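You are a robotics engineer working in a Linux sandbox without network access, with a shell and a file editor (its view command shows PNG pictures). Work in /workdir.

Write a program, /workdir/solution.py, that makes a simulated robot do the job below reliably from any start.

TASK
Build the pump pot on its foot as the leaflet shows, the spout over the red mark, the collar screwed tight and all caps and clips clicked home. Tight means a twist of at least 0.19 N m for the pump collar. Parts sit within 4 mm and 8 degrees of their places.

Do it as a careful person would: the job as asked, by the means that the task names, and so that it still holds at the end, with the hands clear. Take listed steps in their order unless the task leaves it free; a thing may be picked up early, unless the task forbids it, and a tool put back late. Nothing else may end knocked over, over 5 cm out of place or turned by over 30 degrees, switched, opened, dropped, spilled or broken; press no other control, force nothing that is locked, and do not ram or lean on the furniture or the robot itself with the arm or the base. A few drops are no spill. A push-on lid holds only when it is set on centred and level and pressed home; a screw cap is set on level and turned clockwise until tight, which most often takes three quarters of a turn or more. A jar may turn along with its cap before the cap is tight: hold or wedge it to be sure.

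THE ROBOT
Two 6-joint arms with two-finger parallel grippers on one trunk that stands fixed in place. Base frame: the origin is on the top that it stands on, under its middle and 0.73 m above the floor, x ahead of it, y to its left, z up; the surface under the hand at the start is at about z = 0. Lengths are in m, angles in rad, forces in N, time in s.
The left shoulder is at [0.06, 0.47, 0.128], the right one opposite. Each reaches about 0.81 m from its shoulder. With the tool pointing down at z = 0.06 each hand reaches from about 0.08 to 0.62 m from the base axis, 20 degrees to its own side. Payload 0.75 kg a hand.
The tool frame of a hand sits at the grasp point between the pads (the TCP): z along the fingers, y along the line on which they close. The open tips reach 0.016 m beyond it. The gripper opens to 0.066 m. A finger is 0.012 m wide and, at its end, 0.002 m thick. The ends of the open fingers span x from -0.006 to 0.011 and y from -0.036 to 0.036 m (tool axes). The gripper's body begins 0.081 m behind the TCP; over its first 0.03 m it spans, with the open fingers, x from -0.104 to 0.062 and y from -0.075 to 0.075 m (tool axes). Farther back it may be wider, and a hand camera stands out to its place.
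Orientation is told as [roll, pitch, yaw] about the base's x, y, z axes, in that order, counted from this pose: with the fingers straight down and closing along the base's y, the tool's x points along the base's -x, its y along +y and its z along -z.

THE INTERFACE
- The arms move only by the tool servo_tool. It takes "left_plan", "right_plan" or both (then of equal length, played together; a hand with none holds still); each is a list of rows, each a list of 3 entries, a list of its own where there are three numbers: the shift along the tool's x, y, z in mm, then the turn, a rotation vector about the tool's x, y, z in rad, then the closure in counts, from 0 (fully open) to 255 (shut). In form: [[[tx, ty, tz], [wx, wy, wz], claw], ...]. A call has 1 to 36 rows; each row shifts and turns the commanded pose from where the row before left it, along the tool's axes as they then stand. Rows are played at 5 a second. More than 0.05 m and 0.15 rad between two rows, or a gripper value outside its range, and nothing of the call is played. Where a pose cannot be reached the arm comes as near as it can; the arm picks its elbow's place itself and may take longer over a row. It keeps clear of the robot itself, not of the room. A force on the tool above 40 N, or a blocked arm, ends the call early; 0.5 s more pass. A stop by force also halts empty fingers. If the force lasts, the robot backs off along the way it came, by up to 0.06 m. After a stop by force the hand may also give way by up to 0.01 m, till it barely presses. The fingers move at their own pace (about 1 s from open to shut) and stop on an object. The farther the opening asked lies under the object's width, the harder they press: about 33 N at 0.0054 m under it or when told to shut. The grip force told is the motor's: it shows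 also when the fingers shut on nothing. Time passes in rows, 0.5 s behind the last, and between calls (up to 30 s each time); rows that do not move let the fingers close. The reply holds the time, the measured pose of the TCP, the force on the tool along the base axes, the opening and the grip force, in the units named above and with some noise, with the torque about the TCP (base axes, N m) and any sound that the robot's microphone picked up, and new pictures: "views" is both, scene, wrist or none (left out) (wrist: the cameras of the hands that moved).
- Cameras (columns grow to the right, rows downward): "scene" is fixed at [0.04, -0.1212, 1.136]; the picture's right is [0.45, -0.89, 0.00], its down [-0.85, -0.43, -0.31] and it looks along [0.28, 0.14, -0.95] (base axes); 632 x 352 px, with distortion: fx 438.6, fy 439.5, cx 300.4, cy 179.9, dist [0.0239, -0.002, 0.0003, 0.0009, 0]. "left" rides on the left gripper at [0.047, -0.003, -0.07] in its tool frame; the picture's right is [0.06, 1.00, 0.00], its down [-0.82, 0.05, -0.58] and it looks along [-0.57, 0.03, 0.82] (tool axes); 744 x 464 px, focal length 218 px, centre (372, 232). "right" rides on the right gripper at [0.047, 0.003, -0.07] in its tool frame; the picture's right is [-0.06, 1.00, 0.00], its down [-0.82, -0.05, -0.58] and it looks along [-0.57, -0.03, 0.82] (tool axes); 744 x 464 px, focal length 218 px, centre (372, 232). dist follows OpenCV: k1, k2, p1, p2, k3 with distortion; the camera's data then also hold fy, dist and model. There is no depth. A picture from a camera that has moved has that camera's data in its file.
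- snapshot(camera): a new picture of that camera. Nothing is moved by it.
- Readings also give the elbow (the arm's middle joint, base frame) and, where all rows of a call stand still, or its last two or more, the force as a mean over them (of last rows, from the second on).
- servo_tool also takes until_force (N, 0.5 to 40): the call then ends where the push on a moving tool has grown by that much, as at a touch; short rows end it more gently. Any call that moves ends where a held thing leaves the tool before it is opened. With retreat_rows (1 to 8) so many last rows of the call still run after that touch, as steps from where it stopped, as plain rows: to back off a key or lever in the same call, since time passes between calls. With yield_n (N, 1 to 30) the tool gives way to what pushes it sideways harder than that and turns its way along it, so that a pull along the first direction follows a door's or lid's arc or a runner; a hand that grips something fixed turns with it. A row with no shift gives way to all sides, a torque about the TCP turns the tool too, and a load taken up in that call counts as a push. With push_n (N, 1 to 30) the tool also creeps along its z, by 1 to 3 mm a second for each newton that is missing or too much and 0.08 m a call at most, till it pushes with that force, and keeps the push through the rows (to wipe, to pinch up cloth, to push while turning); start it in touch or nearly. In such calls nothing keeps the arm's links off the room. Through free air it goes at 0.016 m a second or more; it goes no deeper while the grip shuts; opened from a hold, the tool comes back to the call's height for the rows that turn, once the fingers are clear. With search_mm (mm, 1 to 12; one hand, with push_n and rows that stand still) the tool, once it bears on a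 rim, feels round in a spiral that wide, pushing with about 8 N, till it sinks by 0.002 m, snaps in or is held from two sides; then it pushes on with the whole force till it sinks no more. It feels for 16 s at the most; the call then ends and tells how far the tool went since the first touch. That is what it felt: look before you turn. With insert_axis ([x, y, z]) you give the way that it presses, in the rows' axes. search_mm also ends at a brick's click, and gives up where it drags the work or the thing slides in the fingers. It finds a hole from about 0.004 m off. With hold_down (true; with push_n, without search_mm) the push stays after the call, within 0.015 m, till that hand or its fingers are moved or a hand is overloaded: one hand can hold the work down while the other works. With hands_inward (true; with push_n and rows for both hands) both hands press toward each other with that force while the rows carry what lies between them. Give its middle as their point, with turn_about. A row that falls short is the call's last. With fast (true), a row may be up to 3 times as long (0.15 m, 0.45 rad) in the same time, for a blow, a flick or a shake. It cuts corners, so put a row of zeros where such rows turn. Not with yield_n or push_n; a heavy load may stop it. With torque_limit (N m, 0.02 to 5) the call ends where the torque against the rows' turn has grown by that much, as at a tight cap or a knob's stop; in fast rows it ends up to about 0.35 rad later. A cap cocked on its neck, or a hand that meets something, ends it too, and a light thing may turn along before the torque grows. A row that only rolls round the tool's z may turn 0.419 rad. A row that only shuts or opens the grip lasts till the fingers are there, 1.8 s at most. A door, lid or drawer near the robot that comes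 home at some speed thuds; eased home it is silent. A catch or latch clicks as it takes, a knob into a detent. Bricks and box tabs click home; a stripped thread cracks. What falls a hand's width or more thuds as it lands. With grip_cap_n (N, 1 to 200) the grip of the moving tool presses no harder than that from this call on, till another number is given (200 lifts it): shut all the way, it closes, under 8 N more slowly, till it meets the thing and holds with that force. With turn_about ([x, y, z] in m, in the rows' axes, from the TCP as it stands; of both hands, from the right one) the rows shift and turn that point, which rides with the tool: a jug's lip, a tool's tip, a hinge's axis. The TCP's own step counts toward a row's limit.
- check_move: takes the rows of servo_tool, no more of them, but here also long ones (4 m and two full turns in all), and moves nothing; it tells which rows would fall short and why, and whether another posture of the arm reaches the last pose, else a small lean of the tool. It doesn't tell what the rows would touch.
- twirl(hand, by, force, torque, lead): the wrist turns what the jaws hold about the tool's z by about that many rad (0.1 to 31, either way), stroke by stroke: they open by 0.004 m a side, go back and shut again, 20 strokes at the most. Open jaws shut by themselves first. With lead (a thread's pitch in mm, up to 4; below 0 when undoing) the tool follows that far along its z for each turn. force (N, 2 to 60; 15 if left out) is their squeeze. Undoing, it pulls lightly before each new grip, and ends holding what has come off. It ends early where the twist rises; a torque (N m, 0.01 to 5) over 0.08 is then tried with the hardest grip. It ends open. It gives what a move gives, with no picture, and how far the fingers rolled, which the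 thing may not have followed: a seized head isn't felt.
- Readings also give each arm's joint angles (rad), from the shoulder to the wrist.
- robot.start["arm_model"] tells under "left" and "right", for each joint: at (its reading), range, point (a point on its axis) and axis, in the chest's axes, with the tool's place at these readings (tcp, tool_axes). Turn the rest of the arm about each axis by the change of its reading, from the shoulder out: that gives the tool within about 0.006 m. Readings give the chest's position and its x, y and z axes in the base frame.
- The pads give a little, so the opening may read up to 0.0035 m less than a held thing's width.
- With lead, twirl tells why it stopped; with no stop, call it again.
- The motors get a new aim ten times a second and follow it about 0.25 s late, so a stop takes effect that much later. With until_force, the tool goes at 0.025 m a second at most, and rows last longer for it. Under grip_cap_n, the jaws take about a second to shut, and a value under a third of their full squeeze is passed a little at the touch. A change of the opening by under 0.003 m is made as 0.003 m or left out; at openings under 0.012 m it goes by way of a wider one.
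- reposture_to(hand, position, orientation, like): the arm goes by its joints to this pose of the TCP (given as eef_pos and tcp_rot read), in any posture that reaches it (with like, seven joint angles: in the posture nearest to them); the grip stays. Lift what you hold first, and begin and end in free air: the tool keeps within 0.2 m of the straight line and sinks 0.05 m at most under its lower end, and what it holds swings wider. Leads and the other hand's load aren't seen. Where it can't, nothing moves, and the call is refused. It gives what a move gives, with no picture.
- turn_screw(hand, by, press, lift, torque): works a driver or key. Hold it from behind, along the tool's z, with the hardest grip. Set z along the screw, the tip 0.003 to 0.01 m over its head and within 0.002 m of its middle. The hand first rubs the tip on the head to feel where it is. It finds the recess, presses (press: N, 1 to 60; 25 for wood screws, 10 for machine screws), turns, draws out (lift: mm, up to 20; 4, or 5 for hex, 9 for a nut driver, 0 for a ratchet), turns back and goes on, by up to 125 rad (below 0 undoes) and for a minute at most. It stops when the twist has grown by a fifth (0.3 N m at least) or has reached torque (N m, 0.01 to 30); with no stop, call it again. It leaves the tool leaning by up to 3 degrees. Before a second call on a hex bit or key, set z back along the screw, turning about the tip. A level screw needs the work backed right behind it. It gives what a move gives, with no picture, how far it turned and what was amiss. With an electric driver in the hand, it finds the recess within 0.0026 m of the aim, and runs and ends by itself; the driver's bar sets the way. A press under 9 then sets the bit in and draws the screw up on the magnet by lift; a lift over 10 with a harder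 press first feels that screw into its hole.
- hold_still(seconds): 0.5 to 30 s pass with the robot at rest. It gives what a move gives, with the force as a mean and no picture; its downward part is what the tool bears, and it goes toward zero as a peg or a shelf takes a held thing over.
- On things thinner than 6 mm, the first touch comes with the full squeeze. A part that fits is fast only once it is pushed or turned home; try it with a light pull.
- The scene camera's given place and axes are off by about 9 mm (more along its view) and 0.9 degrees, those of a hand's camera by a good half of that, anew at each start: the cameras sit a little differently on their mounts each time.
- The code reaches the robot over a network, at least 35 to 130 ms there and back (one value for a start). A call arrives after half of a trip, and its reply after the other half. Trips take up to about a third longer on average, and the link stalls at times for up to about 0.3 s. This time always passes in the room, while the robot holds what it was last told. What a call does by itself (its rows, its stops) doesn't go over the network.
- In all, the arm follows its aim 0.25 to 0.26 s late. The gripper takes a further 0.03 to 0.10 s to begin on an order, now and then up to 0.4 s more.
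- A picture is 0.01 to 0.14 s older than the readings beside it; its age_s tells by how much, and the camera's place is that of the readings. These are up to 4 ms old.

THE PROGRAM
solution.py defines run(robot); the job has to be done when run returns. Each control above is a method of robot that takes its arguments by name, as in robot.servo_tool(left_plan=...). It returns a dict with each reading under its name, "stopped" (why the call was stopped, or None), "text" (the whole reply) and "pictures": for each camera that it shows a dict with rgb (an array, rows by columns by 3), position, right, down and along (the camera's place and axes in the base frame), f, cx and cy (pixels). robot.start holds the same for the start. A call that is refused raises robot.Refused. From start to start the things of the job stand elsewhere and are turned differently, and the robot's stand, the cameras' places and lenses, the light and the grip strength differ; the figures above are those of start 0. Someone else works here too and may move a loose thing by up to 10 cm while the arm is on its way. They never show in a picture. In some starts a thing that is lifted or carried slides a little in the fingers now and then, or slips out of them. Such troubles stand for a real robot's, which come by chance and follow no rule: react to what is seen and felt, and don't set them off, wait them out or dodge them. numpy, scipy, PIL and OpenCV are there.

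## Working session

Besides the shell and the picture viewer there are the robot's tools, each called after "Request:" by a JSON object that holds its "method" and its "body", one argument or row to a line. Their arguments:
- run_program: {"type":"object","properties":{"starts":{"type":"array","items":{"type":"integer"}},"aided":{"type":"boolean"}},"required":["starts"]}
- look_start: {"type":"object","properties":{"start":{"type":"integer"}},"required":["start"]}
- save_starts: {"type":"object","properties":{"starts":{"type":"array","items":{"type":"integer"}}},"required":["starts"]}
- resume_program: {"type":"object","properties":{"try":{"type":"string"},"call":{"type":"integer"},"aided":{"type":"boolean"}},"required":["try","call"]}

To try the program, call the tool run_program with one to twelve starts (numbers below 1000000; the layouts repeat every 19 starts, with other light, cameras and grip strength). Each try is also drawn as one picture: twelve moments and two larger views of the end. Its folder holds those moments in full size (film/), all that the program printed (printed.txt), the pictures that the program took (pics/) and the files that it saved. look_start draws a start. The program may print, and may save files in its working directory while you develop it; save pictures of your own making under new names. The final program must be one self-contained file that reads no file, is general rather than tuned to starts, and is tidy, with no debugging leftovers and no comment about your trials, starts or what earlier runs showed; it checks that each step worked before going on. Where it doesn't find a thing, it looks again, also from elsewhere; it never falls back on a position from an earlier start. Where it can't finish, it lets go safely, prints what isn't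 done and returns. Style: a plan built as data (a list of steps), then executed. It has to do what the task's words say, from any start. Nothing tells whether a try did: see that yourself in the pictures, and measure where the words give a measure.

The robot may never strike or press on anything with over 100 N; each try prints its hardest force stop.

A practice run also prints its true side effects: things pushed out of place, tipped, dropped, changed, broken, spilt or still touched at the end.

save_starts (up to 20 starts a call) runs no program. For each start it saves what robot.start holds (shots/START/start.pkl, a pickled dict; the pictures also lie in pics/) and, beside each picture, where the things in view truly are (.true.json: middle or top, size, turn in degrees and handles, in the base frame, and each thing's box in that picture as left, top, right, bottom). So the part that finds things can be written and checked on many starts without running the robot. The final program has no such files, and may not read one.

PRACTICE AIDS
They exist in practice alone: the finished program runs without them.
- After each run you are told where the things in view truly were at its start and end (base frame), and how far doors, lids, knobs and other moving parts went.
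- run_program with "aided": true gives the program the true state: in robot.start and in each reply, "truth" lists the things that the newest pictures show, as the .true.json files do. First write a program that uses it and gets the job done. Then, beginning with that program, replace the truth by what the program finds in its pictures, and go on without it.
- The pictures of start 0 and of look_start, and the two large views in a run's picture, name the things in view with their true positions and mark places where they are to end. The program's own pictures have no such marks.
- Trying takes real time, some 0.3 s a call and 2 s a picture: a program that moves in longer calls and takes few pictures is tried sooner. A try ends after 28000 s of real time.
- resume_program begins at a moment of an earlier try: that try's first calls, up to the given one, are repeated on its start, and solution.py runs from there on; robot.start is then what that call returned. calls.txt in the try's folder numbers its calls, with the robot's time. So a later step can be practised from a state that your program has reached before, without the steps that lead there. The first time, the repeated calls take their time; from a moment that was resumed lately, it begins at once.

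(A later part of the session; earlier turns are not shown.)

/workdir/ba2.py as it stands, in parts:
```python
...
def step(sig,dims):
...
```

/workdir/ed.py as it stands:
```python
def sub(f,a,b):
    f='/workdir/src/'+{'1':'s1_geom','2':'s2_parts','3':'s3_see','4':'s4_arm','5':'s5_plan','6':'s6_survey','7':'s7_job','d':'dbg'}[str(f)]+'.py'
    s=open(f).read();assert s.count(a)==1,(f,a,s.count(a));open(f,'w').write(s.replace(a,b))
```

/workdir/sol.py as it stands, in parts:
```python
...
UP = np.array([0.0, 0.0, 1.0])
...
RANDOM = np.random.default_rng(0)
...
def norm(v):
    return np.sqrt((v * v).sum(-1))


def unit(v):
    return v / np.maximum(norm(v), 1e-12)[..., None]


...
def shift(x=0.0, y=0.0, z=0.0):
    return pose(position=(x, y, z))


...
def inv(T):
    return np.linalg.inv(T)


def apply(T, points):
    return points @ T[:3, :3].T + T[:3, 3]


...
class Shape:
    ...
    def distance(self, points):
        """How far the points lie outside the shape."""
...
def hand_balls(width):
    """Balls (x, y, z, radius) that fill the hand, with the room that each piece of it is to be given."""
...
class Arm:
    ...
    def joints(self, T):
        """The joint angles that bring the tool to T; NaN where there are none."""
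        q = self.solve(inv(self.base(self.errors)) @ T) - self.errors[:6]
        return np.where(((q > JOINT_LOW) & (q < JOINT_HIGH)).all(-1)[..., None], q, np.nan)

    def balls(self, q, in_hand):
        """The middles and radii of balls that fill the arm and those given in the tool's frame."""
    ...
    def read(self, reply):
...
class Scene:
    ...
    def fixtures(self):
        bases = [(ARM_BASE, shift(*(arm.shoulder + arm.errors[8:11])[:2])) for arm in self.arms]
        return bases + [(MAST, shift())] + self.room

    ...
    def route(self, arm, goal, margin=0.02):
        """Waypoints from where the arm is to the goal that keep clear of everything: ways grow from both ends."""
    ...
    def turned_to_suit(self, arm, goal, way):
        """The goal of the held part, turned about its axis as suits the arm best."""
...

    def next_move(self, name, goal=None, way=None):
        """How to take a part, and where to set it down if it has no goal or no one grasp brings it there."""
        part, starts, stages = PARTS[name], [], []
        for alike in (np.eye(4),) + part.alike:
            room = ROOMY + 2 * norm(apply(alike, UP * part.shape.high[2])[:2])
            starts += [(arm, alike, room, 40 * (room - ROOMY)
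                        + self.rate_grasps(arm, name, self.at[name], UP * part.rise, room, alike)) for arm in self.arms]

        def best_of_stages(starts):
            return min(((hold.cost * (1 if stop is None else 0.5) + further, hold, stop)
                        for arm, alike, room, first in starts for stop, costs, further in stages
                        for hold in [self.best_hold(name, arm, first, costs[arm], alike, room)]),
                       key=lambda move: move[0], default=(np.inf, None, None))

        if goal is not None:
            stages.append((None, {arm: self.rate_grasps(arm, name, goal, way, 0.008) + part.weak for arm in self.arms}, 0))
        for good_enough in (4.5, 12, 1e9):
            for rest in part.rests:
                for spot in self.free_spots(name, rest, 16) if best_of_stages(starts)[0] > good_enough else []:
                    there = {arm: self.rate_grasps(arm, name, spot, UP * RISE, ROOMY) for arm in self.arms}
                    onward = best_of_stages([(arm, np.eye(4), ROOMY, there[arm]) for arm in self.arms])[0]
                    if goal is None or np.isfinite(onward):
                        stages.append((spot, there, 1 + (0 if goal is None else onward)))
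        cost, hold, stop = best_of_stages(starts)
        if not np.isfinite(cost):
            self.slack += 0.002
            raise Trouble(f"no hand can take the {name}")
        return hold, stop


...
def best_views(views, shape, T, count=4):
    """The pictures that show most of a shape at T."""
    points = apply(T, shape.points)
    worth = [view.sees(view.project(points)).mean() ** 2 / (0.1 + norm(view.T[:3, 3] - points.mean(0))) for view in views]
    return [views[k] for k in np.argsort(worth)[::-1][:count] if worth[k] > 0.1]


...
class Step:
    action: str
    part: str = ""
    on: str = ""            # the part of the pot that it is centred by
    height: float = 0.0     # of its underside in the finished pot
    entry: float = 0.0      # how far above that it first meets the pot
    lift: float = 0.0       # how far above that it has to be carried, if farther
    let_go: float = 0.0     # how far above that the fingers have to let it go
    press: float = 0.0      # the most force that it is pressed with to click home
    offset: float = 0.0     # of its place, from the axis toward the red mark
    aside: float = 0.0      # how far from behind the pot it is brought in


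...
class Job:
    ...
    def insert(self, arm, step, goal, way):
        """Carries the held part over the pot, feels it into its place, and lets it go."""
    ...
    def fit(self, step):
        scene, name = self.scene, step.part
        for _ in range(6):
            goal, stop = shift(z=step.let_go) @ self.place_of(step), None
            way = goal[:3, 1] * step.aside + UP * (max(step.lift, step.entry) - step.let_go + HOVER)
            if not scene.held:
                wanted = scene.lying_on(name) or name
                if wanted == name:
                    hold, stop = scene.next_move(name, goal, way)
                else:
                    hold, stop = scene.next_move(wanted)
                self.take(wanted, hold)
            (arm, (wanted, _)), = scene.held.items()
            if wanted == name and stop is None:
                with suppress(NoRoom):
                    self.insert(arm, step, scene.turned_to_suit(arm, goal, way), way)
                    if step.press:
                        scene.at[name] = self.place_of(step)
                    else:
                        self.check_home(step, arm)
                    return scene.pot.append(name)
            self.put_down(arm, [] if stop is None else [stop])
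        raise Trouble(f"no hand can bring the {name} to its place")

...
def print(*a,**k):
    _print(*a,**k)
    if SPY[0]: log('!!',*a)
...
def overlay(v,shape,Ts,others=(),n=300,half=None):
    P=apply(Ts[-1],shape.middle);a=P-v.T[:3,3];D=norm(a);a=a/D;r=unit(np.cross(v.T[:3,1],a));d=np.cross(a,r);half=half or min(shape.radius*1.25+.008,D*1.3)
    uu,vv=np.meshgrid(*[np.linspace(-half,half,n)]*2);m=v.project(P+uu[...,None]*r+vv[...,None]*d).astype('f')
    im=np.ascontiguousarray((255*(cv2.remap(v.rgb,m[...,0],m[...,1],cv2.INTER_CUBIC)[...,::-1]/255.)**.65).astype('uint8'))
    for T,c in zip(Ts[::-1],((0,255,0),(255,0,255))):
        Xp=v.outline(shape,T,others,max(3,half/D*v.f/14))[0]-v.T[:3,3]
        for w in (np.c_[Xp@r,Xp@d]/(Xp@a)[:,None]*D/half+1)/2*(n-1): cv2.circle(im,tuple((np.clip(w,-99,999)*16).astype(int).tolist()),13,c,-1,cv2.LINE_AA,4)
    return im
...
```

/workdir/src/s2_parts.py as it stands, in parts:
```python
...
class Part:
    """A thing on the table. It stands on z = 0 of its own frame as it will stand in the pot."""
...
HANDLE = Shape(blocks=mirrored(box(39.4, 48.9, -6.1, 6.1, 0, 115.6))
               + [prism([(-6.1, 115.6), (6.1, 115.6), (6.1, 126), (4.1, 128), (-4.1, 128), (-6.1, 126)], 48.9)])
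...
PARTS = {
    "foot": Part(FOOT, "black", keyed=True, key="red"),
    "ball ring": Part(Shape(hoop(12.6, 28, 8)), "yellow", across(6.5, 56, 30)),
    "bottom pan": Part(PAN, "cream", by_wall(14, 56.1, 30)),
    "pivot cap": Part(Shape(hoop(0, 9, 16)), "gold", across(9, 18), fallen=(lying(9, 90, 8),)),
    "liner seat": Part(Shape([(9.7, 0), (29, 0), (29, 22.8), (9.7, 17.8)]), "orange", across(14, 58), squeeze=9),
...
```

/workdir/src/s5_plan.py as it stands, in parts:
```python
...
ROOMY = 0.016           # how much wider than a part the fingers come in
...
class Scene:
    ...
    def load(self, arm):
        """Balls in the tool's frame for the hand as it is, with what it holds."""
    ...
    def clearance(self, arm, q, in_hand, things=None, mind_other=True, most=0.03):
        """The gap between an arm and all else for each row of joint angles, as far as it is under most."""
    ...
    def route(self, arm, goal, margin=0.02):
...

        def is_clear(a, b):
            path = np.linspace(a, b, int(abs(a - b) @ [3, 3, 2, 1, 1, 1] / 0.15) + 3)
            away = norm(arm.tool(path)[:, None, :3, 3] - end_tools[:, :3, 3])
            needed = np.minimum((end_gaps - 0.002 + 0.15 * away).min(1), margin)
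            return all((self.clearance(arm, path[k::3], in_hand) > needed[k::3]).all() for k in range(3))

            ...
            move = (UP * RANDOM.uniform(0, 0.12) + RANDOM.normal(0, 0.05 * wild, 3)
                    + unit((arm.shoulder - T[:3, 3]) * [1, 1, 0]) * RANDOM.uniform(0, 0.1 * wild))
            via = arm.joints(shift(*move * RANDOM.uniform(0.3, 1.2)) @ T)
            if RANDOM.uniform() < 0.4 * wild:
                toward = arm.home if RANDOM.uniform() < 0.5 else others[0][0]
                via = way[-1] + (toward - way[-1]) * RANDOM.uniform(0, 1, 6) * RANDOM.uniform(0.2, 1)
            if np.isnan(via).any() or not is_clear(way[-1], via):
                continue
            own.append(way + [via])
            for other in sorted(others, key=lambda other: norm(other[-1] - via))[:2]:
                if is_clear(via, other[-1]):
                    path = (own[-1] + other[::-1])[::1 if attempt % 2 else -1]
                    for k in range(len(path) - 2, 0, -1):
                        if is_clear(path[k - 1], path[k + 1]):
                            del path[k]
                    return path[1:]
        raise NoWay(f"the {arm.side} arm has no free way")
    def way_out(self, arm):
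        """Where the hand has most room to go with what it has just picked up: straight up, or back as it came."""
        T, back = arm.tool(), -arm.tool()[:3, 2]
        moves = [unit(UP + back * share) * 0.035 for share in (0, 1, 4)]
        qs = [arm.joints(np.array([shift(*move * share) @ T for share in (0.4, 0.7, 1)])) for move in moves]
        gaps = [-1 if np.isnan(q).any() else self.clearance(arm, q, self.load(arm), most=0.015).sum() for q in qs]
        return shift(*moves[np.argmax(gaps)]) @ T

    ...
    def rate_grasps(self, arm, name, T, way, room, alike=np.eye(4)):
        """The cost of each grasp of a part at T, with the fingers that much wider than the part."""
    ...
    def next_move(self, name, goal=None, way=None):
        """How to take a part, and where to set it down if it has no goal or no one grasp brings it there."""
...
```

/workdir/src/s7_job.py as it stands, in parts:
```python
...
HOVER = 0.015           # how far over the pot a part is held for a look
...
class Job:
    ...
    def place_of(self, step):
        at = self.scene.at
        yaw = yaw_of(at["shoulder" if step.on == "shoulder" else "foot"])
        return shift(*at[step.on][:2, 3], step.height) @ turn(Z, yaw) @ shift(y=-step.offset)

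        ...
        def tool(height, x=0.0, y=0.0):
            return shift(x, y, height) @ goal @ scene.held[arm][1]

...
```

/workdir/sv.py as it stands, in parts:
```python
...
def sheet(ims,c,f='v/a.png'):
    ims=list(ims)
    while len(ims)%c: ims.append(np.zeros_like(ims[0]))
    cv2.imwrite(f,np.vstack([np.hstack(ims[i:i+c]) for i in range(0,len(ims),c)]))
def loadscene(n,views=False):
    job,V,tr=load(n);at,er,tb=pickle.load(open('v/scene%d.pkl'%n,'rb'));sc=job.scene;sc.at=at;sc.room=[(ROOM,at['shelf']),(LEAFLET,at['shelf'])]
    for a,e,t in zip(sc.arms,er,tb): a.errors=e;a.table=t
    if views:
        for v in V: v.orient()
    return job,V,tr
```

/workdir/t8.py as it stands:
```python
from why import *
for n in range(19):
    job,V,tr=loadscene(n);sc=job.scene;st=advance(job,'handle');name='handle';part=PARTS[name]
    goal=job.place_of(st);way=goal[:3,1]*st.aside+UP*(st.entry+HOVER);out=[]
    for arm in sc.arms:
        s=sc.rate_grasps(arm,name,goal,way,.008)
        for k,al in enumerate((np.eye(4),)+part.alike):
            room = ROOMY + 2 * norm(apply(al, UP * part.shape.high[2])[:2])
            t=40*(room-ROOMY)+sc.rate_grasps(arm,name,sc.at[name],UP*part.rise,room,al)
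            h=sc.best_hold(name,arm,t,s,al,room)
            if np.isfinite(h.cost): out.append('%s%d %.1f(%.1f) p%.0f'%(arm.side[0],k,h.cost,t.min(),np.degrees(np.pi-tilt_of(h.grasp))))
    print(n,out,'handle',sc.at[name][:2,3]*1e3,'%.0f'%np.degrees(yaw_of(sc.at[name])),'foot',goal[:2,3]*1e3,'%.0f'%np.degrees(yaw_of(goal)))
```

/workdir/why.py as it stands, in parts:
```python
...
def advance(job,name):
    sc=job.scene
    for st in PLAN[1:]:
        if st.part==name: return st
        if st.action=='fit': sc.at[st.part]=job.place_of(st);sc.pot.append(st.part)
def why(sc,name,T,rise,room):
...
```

```bash
cd /workdir && export OMP_NUM_THREADS=1 && cat > t9.py <<'E'
from why import *
job,V,tr=loadscene(14,True);sc=job.scene;name='riser tube';T=sc.at[name];sh=PARTS[name].shape
sheet([overlay(v,sh,[T],n=450,half=.2) for v in best_views(V,sh,T)[:3]],3)
st=advance(job,name);print(apply(T,sh.middle)*1e3,T[:3,2],T[:3,3],sc.at['shelf'][:3,3])
why(sc,name,T,.012,ROOMY)
goal=shift(z=st.let_go)@job.place_of(st);way=UP*(max(st.lift,st.entry)-st.let_go+HOVER)
hold,stop=sc.next_move(name,goal,way);print(hold.arm.side,hold.width,hold.cost,stop)
arm=hold.arm;G=T@hold.grasp;print(G*1e3);arm.q=arm.joints(shift(z=.012)@G);arm.width=hold.width;sc.held[arm]=name,hold.grasp;sc.at.pop(name)
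print(sc.clearance(arm,arm.q[None],sc.load(arm)));arm.q=arm.joints(sc.way_out(arm));print(arm.tool()*1e3,sc.clearance(arm,arm.q[None],sc.load(arm)))
E
python t9.py
```

```text
[489.1 -60.   14. ] [0.9 0.4 0.1] [ 0.4 -0.1  0. ] [ 0.5  0.1 -0. ]
    left ik [111 136 116] 108 [(np.float64(-12.5), 'handle', 90), (np.float64(-12.6), 'handle', 75), (np.float64(-18.7), 'leaf', 90), (np.float64(-21.9), 'shoulder', -135), (np.float64(-27.8), 'table', -75)]
    right ik [152 155 161] 147 [(np.float64(3.7), 'riser stand', 90), (np.float64(2.5), 'riser stand', 105), (np.float64(1.7), 'riser stand', 119), (np.float64(1.7), 'riser stand', -119), (np.float64(0.4), 'riser stand', -135)]
right 0.008 5.467451182998407 [[-0.1 -0.5 -0.9  0.3]
 [ 0.1 -0.9  0.5 -0.1]
 [-1.   0.   0.2  0. ]
 [ 0.   0.   0.   1. ]]
[[ 905.6  355.1  232.   473.2]
 [ 398.8 -899.  -180.8  -63.6]
 [ 144.4  256.3 -955.8   23.4]
 [   0.     0.     0.  1000. ]]
[0.]
[[ 905.6  355.1  232.   466.6]
 [ 398.8 -899.  -180.8  -58.5]
 [ 144.4  256.3 -955.8   69.4]
 [   0.     0.     0.  1000. ]] [0.]
```

View /workdir/v/a.png

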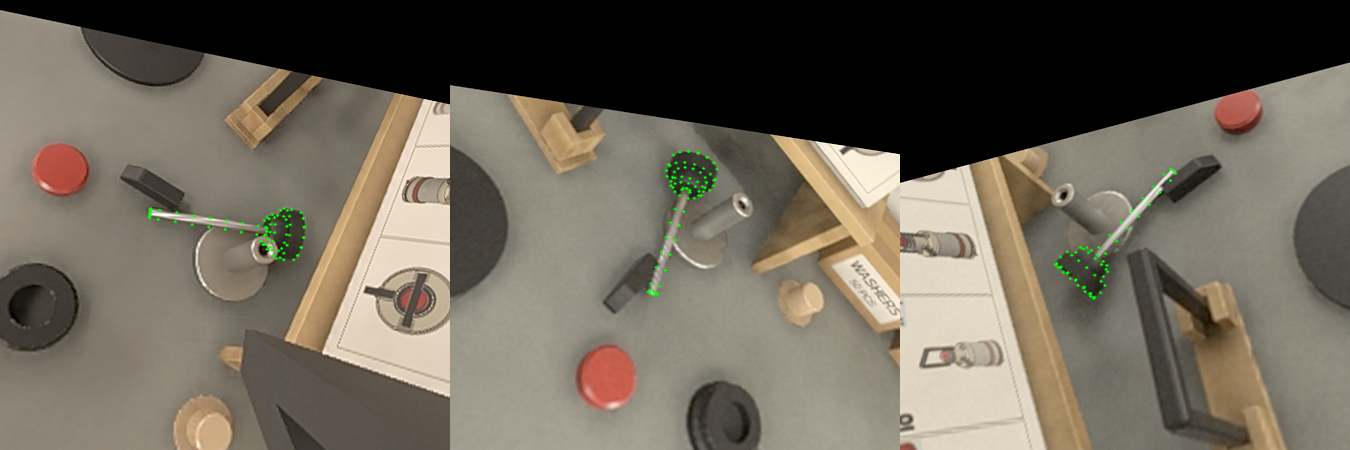

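```bash
cd /workdir && export OMP_NUM_THREADS=1 && python - <<'E'
from ed import sub
sub(5,"""            needed = np.minimum((end_gaps - 0.002 + 0.15 * away).min(1), margin)
""","""            needed = np.minimum((end_gaps - 0.002 + 0.15 * care * away).min(1), margin * (0.4 + 0.6 * care))
""")
sub(5,"""        end_gaps, end_tools = self.clearance(arm, ends, in_hand), arm.tool(ends)
""","""        end_gaps, end_tools, care = self.clearance(arm, ends, in_hand), arm.tool(ends), 1.0
""")
sub(5,"""        for attempt in range(800):
            wild, (own, others) = min(attempt / 60, 1.0), ways[::1 if attempt % 2 else -1]
""","""        for attempt in range(800):
            wild, care = min(attempt / 60, 1.0), np.clip(1.5 - attempt / 200, 0.1, 1)
            own, others = ways[::1 if attempt % 2 else -1]
""")
E
cat src/s[0-9]*.py src/dbg.py > sol.py; cat >> t9.py <<'E'
np.set_printoptions(precision=3)
print(sc.clearance(arm,arm.q[None],sc.load(arm)))
for k in range(5):
    t0=time.time()
    try: print(len(sc.route(arm,arm.home)),time.time()-t0)
    except NoWay: print('none',time.time()-t0)
m,r=arm.balls(arm.q[None],sc.load(arm))
for n,(sh,A) in list(zip(['baseL','baseR','mast','room','leaf'],sc.fixtures()))+[(n,(PARTS[n].shape,A)) for n,A in sc.at.items()]:
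    d=sh.distance(apply(inv(A),m[0,4:]))-r[4:]
    if d.min()<.03: print(n,d.min(),d.argmin(),len(hand_balls(.01)))
E
python t9.py | tail -14
```

```text
 [ 398.8 -899.  -180.8  -58.5]
 [ 144.4  256.3 -955.8   69.4]
 [   0.     0.     0.  1000. ]] [0.]
[0.015]
3 2.720738649368286
none 9.818872213363647
3 4.813039302825928
3 4.086844444274902
none 6.4420506954193115
leaf 0.02569862180830335 46 95
shelf 0.014888129197619466 46 95
shoulder 0.0240492032021018 51 95
handle 0.020467667625472995 27 95
riser stand 0.020645898643281823 135 95
```

```bash
cd /workdir && export OMP_NUM_THREADS=1 && python - <<'E'
s=open('src/s5_plan.py').read()
a=s.index("        def is_clear(a, b):");b=s.index("            own.append(way + [via])")
s=s[:a]+'''        def has_room(qs):
            away = norm(arm.tool(qs)[:, None, :3, 3] - end_tools[:, :3, 3])
            needed = np.minimum((end_gaps - 0.002 + 0.15 * care * away).min(1), margin * (0.4 + 0.6 * care))
            return self.clearance(arm, qs, in_hand) > needed

        def is_clear(a, b):
            path = np.linspace(a, b, int(abs(a - b) @ [3, 3, 2, 1, 1, 1] / 0.15) + 3)
            return all(has_room(path[k::3]).all() for k in range(3))

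        if is_clear(*ends):
            return [goal]
        ways = [[arm.q]], [[goal]]
        for attempt in range(500):
            wild, care = min(attempt / 40, 1.0), np.clip(1.5 - attempt / 120, 0.1, 1)
            own, others = ways[::1 if attempt % 2 else -1]
            way = own[int(len(own) * RANDOM.uniform() ** 0.6)]
            T = arm.tool(way[-1])
            moves = (UP * RANDOM.uniform(0, 0.12, (12, 1)) + RANDOM.normal(0, 0.05 * wild, (12, 3))
                     + unit((arm.shoulder - T[:3, 3]) * [1, 1, 0]) * RANDOM.uniform(0, 0.1 * wild, (12, 1)))
            vias = arm.joints(np.array([shift(*move) @ T for move in moves * RANDOM.uniform(0.3, 1.2)]))
            if RANDOM.uniform() < 0.4 * wild:
                toward = arm.home if RANDOM.uniform() < 0.5 else others[0][0]
                vias = way[-1] + (toward - way[-1]) * RANDOM.uniform(0, 1, (12, 6)) * RANDOM.uniform(0.2, 1)
            vias = vias[np.isfinite(vias).all(1)]
            via = next((via for via in vias[has_room(vias)][:2] if is_clear(way[-1], via)), None) if len(vias) else None
            if via is None:
                continue
'''+s[b:]
open('src/s5_plan.py','w').write(s)
E
cat src/s[0-9]*.py src/dbg.py > sol.py; sed -i 's/for k in range(5):/for k in range(12):/' t9.py; python t9.py | tail -18
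```

```text
[0.015]
3 3.4419660568237305
4 5.908461332321167
4 5.698297500610352
4 6.9081199169158936
3 8.380846738815308
4 4.376503944396973
3 3.781761646270752
3 5.065444231033325
3 4.427453517913818
3 3.940000057220459
4 5.440094232559204
3 5.620058059692383
leaf 0.02569862180830335 46 95
shelf 0.014888129197619466 46 95
shoulder 0.0240492032021018 51 95
handle 0.020467667625472995 27 95
riser stand 0.020645898643281823 135 95
```

```bash
cd /workdir && export OMP_NUM_THREADS=1 && python - <<'E'
from ed import sub
sub(2,"""    key: str = ""           # the colour""","""    tippy: bool = False     # whether it is stood on the table only as a last resort
    key: str = ""           # the colour""")
sub(2,"(-15, -22, -30, -37, -45, -52, -60))], spins=2, rise=0.034,","range(-60, -14, 5))], spins=2, rise=0.034, tippy=True,")
sub(5,"""        for good_enough in (4.5, 12, 1e9):""","""        for good_enough in (4.5, 12, 1e9) if not part.tippy or self.slack > 0.005 else ():""")
E
cat src/s[0-9]*.py src/dbg.py > sol.py; python t8.py | sed -n '5p;9p;13p'; sed -i 's/st=advance(job,.handle.)/sc.slack=float(sys.argv[1]);st=advance(job,"handle")/' t8.py; python t8.py .002 | sed -n '5p;9p;13p';python t8.py .004 | sed -n '5p;9p;13p'
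```

```text
4 ['l0 3.3(0.8) p55', 'l1 4.3(1.7) p50'] handle [488.7  52.6] 107 foot [305.5  56.6] -171
8 [] handle [506.    9.4] -100 foot [356.5 -20.6] -1
12 ['l1 5.4(2.3) p45'] handle [501.6 133.7] 89 foot [331.2  72.8] -174
4 ['l0 3.0(0.7) p55', 'l1 4.1(1.6) p50'] handle [488.7  52.6] 107 foot [305.5  56.6] -171
8 [] handle [506.    9.4] -100 foot [356.5 -20.6] -1
12 ['l1 4.3(1.9) p45'] handle [501.6 133.7] 89 foot [331.2  72.8] -174
4 ['l0 2.9(0.7) p55', 'l1 4.0(1.6) p50'] handle [488.7  52.6] 107 foot [305.5  56.6] -171
8 [] handle [506.    9.4] -100 foot [356.5 -20.6] -1
12 ['l1 3.9(1.8) p45'] handle [501.6 133.7] 89 foot [331.2  72.8] -174
```

```bash
cd /workdir && export OMP_NUM_THREADS=1 && cat > t10.py <<'E'
from why import *
np.set_printoptions(precision=2)
n=int(sys.argv[1])
job,V,tr=loadscene(n);sc=job.scene;st=advance(job,'handle');name='handle'
PARTS[name]=part=Part(HANDLE, "black", [(shift(z=0.123), 0.0122, range(-75,76,15))], spins=2, rise=0.034,alike=PARTS[name].alike)
goal=job.place_of(st);way=goal[:3,1]*st.aside+UP*(st.entry+HOVER)
print(np.degrees(part.slants))
for arm in sc.arms:
    print(arm.side,'set',sc.rate_grasps(arm,name,goal,way,.008).min(1),sc.rate_grasps(arm,name,goal,UP*way[2],.008).min(1))
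    for k,al in enumerate((np.eye(4),)+part.alike):
        room = ROOMY + 2 * norm(apply(al, UP * part.shape.high[2])[:2])
        print('   take',k,(40*(room-ROOMY)+sc.rate_grasps(arm,name,sc.at[name],UP*part.rise,room,al)).min(1))
E
python t10.py 8; python t10.py 12; python t10.py 4
```

```text
[-75. -60. -45. -30. -15.   0.  15.  30.  45.  60.  75.]
left set [2.18 1.91  inf  inf  inf  inf  inf  inf  inf 1.91 2.16] [2.21 2.04  inf  inf  inf  inf  inf  inf  inf 2.02 2.18]
   take 0 [inf inf inf inf inf inf inf inf inf inf inf]
   take 1 [inf inf inf inf inf inf inf inf inf inf inf]
   take 2 [ inf  inf  inf 3.52  inf  inf  inf 3.23  inf  inf  inf]
right set [2.37 2.69  inf  inf  inf  inf  inf  inf  inf 2.53 2.33] [2.15 1.74 1.78  inf  inf  inf  inf  inf 1.79 1.77 2.14]
   take 0 [ inf  inf 2.54  inf  inf  inf  inf  inf  inf  inf  inf]
   take 1 [inf inf inf inf inf inf inf inf inf inf inf]
   take 2 [ inf  inf 2.3  2.66  inf  inf  inf 2.62 2.37  inf  inf]
[-75. -60. -45. -30. -15.   0.  15.  30.  45.  60.  75.]
left set [2.14 1.77 1.87  inf  inf  inf  inf  inf 1.82 1.76 2.09] [2.08 1.62 1.33 1.5   inf  inf  inf 1.51 1.37 1.62 2.03]
   take 0 [inf inf inf inf inf inf inf inf inf inf inf]
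   take 1 [ inf  inf 3.56 2.99 2.28 2.49 2.51 3.14  inf  inf  inf]
   take 2 [inf inf inf inf inf inf inf inf inf inf inf]
right set [2.38 3.07  inf  inf  inf  inf  inf  inf  inf 2.81 2.37] [2.47  inf  inf  inf  inf  inf  inf  inf  inf  inf 2.45]
   take 0 [inf inf inf inf inf inf inf inf inf inf inf]
   take 1 [inf inf inf inf inf inf inf inf inf inf inf]
   take 2 [inf inf inf inf inf inf inf inf inf inf inf]
[-75. -60. -45. -30. -15.   0.  15.  30.  45.  60.  75.]
left set [2.23 1.97 3.03  inf  inf  inf  inf  inf 2.55 1.92 2.16] [2.12 1.68 1.46 1.94  inf  inf  inf 1.85 1.46 1.66 2.05]
   take 0 [ inf 1.51 0.94 0.8   inf  inf 2.5  0.99 1.07 1.63  inf]
   take 1 [3.25 2.6  1.94 1.71 2.21  inf 2.3  1.92 2.08 2.56 3.36]
   take 2 [inf inf inf inf inf inf inf inf inf inf inf]
right set [2.18 1.93  inf  inf  inf  inf  inf  inf  inf 1.94 2.17] [2.21 2.07  inf  inf  inf  inf  inf  inf  inf 2.06 2.19]
   take 0 [inf inf inf inf inf inf inf inf inf inf inf]
   take 1 [inf inf inf inf inf inf inf inf inf inf inf]
   take 2 [inf inf inf inf inf inf inf inf inf inf inf]
```

```bash
cd /workdir && export OMP_NUM_THREADS=1 && python - <<'E'
from ed import sub
sub(5,"def next_move(self, name, goal=None, way=None):","def next_move(self, name, goal=None, ways=None):")
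sub(5,"self.rate_grasps(arm, name, goal, way, 0.008) + part.weak for arm in self.arms}, 0))","self.rate_grasps(arm, name, goal, way, 0.008) + part.weak\n                                  for arm, way in ways.items()}, 0))")
sub(7,"""            way = goal[:3, 1] * step.aside + UP * (max(step.lift, step.entry) - step.let_go + HOVER)
""","""            ways = {arm: goal[:3, 1] * step.aside * np.sign(apply(inv(goal), arm.shoulder)[1])
                    + UP * (max(step.lift, step.entry) - step.let_go + HOVER) for arm in scene.arms}
""")
sub(7,"scene.next_move(name, goal, way)","scene.next_move(name, goal, ways)")
sub(7,"self.insert(arm, step, scene.turned_to_suit(arm, goal, way), way)","self.insert(arm, step, scene.turned_to_suit(arm, goal, ways[arm]), ways[arm])")
sub(7,"aside: float = 0.0      # how far from behind the pot it is brought in","aside: float = 0.0      # how far from the side it is brought in")
E
cat src/s[0-9]*.py src/dbg.py > sol.py; sed -i 's/way=goal\[:3,1\]\*st.aside+UP\*(st.entry+HOVER);out=\[\]/out=[]/; s/        s=sc.rate_grasps(arm,name,goal,way,.008)/        way=goal[:3,1]*st.aside*np.sign(apply(inv(goal),arm.shoulder)[1])+UP*(st.entry+HOVER);s=sc.rate_grasps(arm,name,goal,way,.008)/' t8.py; python t8.py 0 | cut -c1-140; timeout 300 python kin.py 8 | tail -4
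```

```text
0 ['l0 1.7(0.6) p25', 'l1 2.7(1.7) p30', 'l2 2.6(1.5) p25', 'r0 2.6(1.5) p35', 'r1 3.2(2.1) p45'] handle [397.7  95.7] -105 foot [268.   22.
1 ['l0 1.6(0.7) p25', 'l1 3.0(2.0) p30', 'l2 2.6(1.6) p25'] handle [475.3 100. ] -76 foot [321.3  67.8] -81
2 ['l0 1.5(0.6) p20', 'l1 2.5(1.5) p20', 'l2 2.6(1.7) p25'] handle [401.7  57.5] 97 foot [256.   95.1] -14
3 ['l0 1.8(0.8) p35', 'l1 3.3(2.1) p35'] handle [495.1  54.5] 113 foot [347.6  60.4] -87
4 ['l0 2.3(0.8) p40', 'l1 3.3(1.7) p40'] handle [488.7  52.6] 107 foot [305.5  56.6] -171
5 ['l0 1.8(0.7) p30', 'l1 2.8(1.6) p30', 'l2 2.9(1.8) p35', 'r0 2.4(1.2) p45', 'r2 3.7(2.4) p50'] handle [434.8  69.1] 89 foot [315.2  24.9]
6 ['l1 3.4(2.4) p30', 'r1 3.7(2.4) p50'] handle [499.9  52. ] 78 foot [323.3  56.3] -91
7 ['l0 1.7(0.8) p20', 'l2 2.6(1.7) p15'] handle [459.8 185.5] 92 foot [336.7 196.9] 77
8 ['r0 4.1(1.8) p40', 'r2 4.0(2.2) p45'] handle [506.    9.4] -100 foot [356.5 -20.6] -1
9 ['l0 1.6(0.6) p20', 'l1 3.0(2.0) p20', 'r0 2.8(1.3) p55', 'r2 3.7(2.1) p50'] handle [428.4  92.6] -92 foot [307.3 113.5] -93
10 ['l0 2.9(1.5) p30', 'l1 3.0(1.8) p35', 'r1 3.6(2.3) p45'] handle [491.2  67. ] 86 foot [322.    3.3] -89
11 ['l0 2.4(1.2) p45', 'l2 3.3(2.1) p45', 'r2 3.3(2.0) p40'] handle [486.  -37.1] -80 foot [350.8 -28.5] -77
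12 ['l1 4.5(2.3) p30'] handle [501.6 133.7] 89 foot [331.2  72.8] -174
13 ['l0 4.1(3.0) p45', 'l2 3.4(2.2) p45', 'r0 1.9(0.9) p35', 'r2 2.8(1.7) p30'] handle [475.  -34.5] -96 foot [251.3 -60.5] -68
14 ['l0 1.9(0.9) p30', 'l2 2.7(1.7) p25', 'r0 2.9(1.4) p55', 'r1 6.0(4.5) p50', 'r2 4.1(2.6) p50'] handle [472.6  96.3] -102 foot [329.6  66
15 ['l0 2.2(1.1) p45', 'l1 3.5(2.4) p45', 'l2 3.1(2.0) p40', 'r0 2.1(1.2) p35', 'r2 2.8(1.9) p25'] handle [472. -53.] -75 foot [271.6 -47.8]
16 ['l0 2.1(0.7) p40', 'l1 3.2(1.7) p40', 'l2 3.1(1.6) p35'] handle [443.1  53.4] -76 foot [299.2  16.7] 170
17 ['l0 2.0(0.7) p40', 'l1 3.1(1.7) p40', 'l2 3.0(1.6) p40', 'r2 4.1(2.8) p45'] handle [458.   48.4] -69 foot [306.8 -57.5] 100
18 ['l0 2.8(1.4) p45', 'l2 3.4(2.1) p45', 'r0 1.8(0.9) p30', 'r2 2.7(1.7) p30'] handle [469.  -46.2] -91 foot [296.7 -37.9] -103
8 16 collar       OK  f0 [] gap 30 t971 cpu 0.6
8 17 press cap    OK  f0 ['r 2.2 p30'] gap 15 t1015 cpu 0.4
8 18 handle       OK  f0 ['r 4.0 p45'] gap 10 t1063 cpu 0.7
8 19 handle       OK  f0 [] gap 21 t1134 cpu 3.2
```

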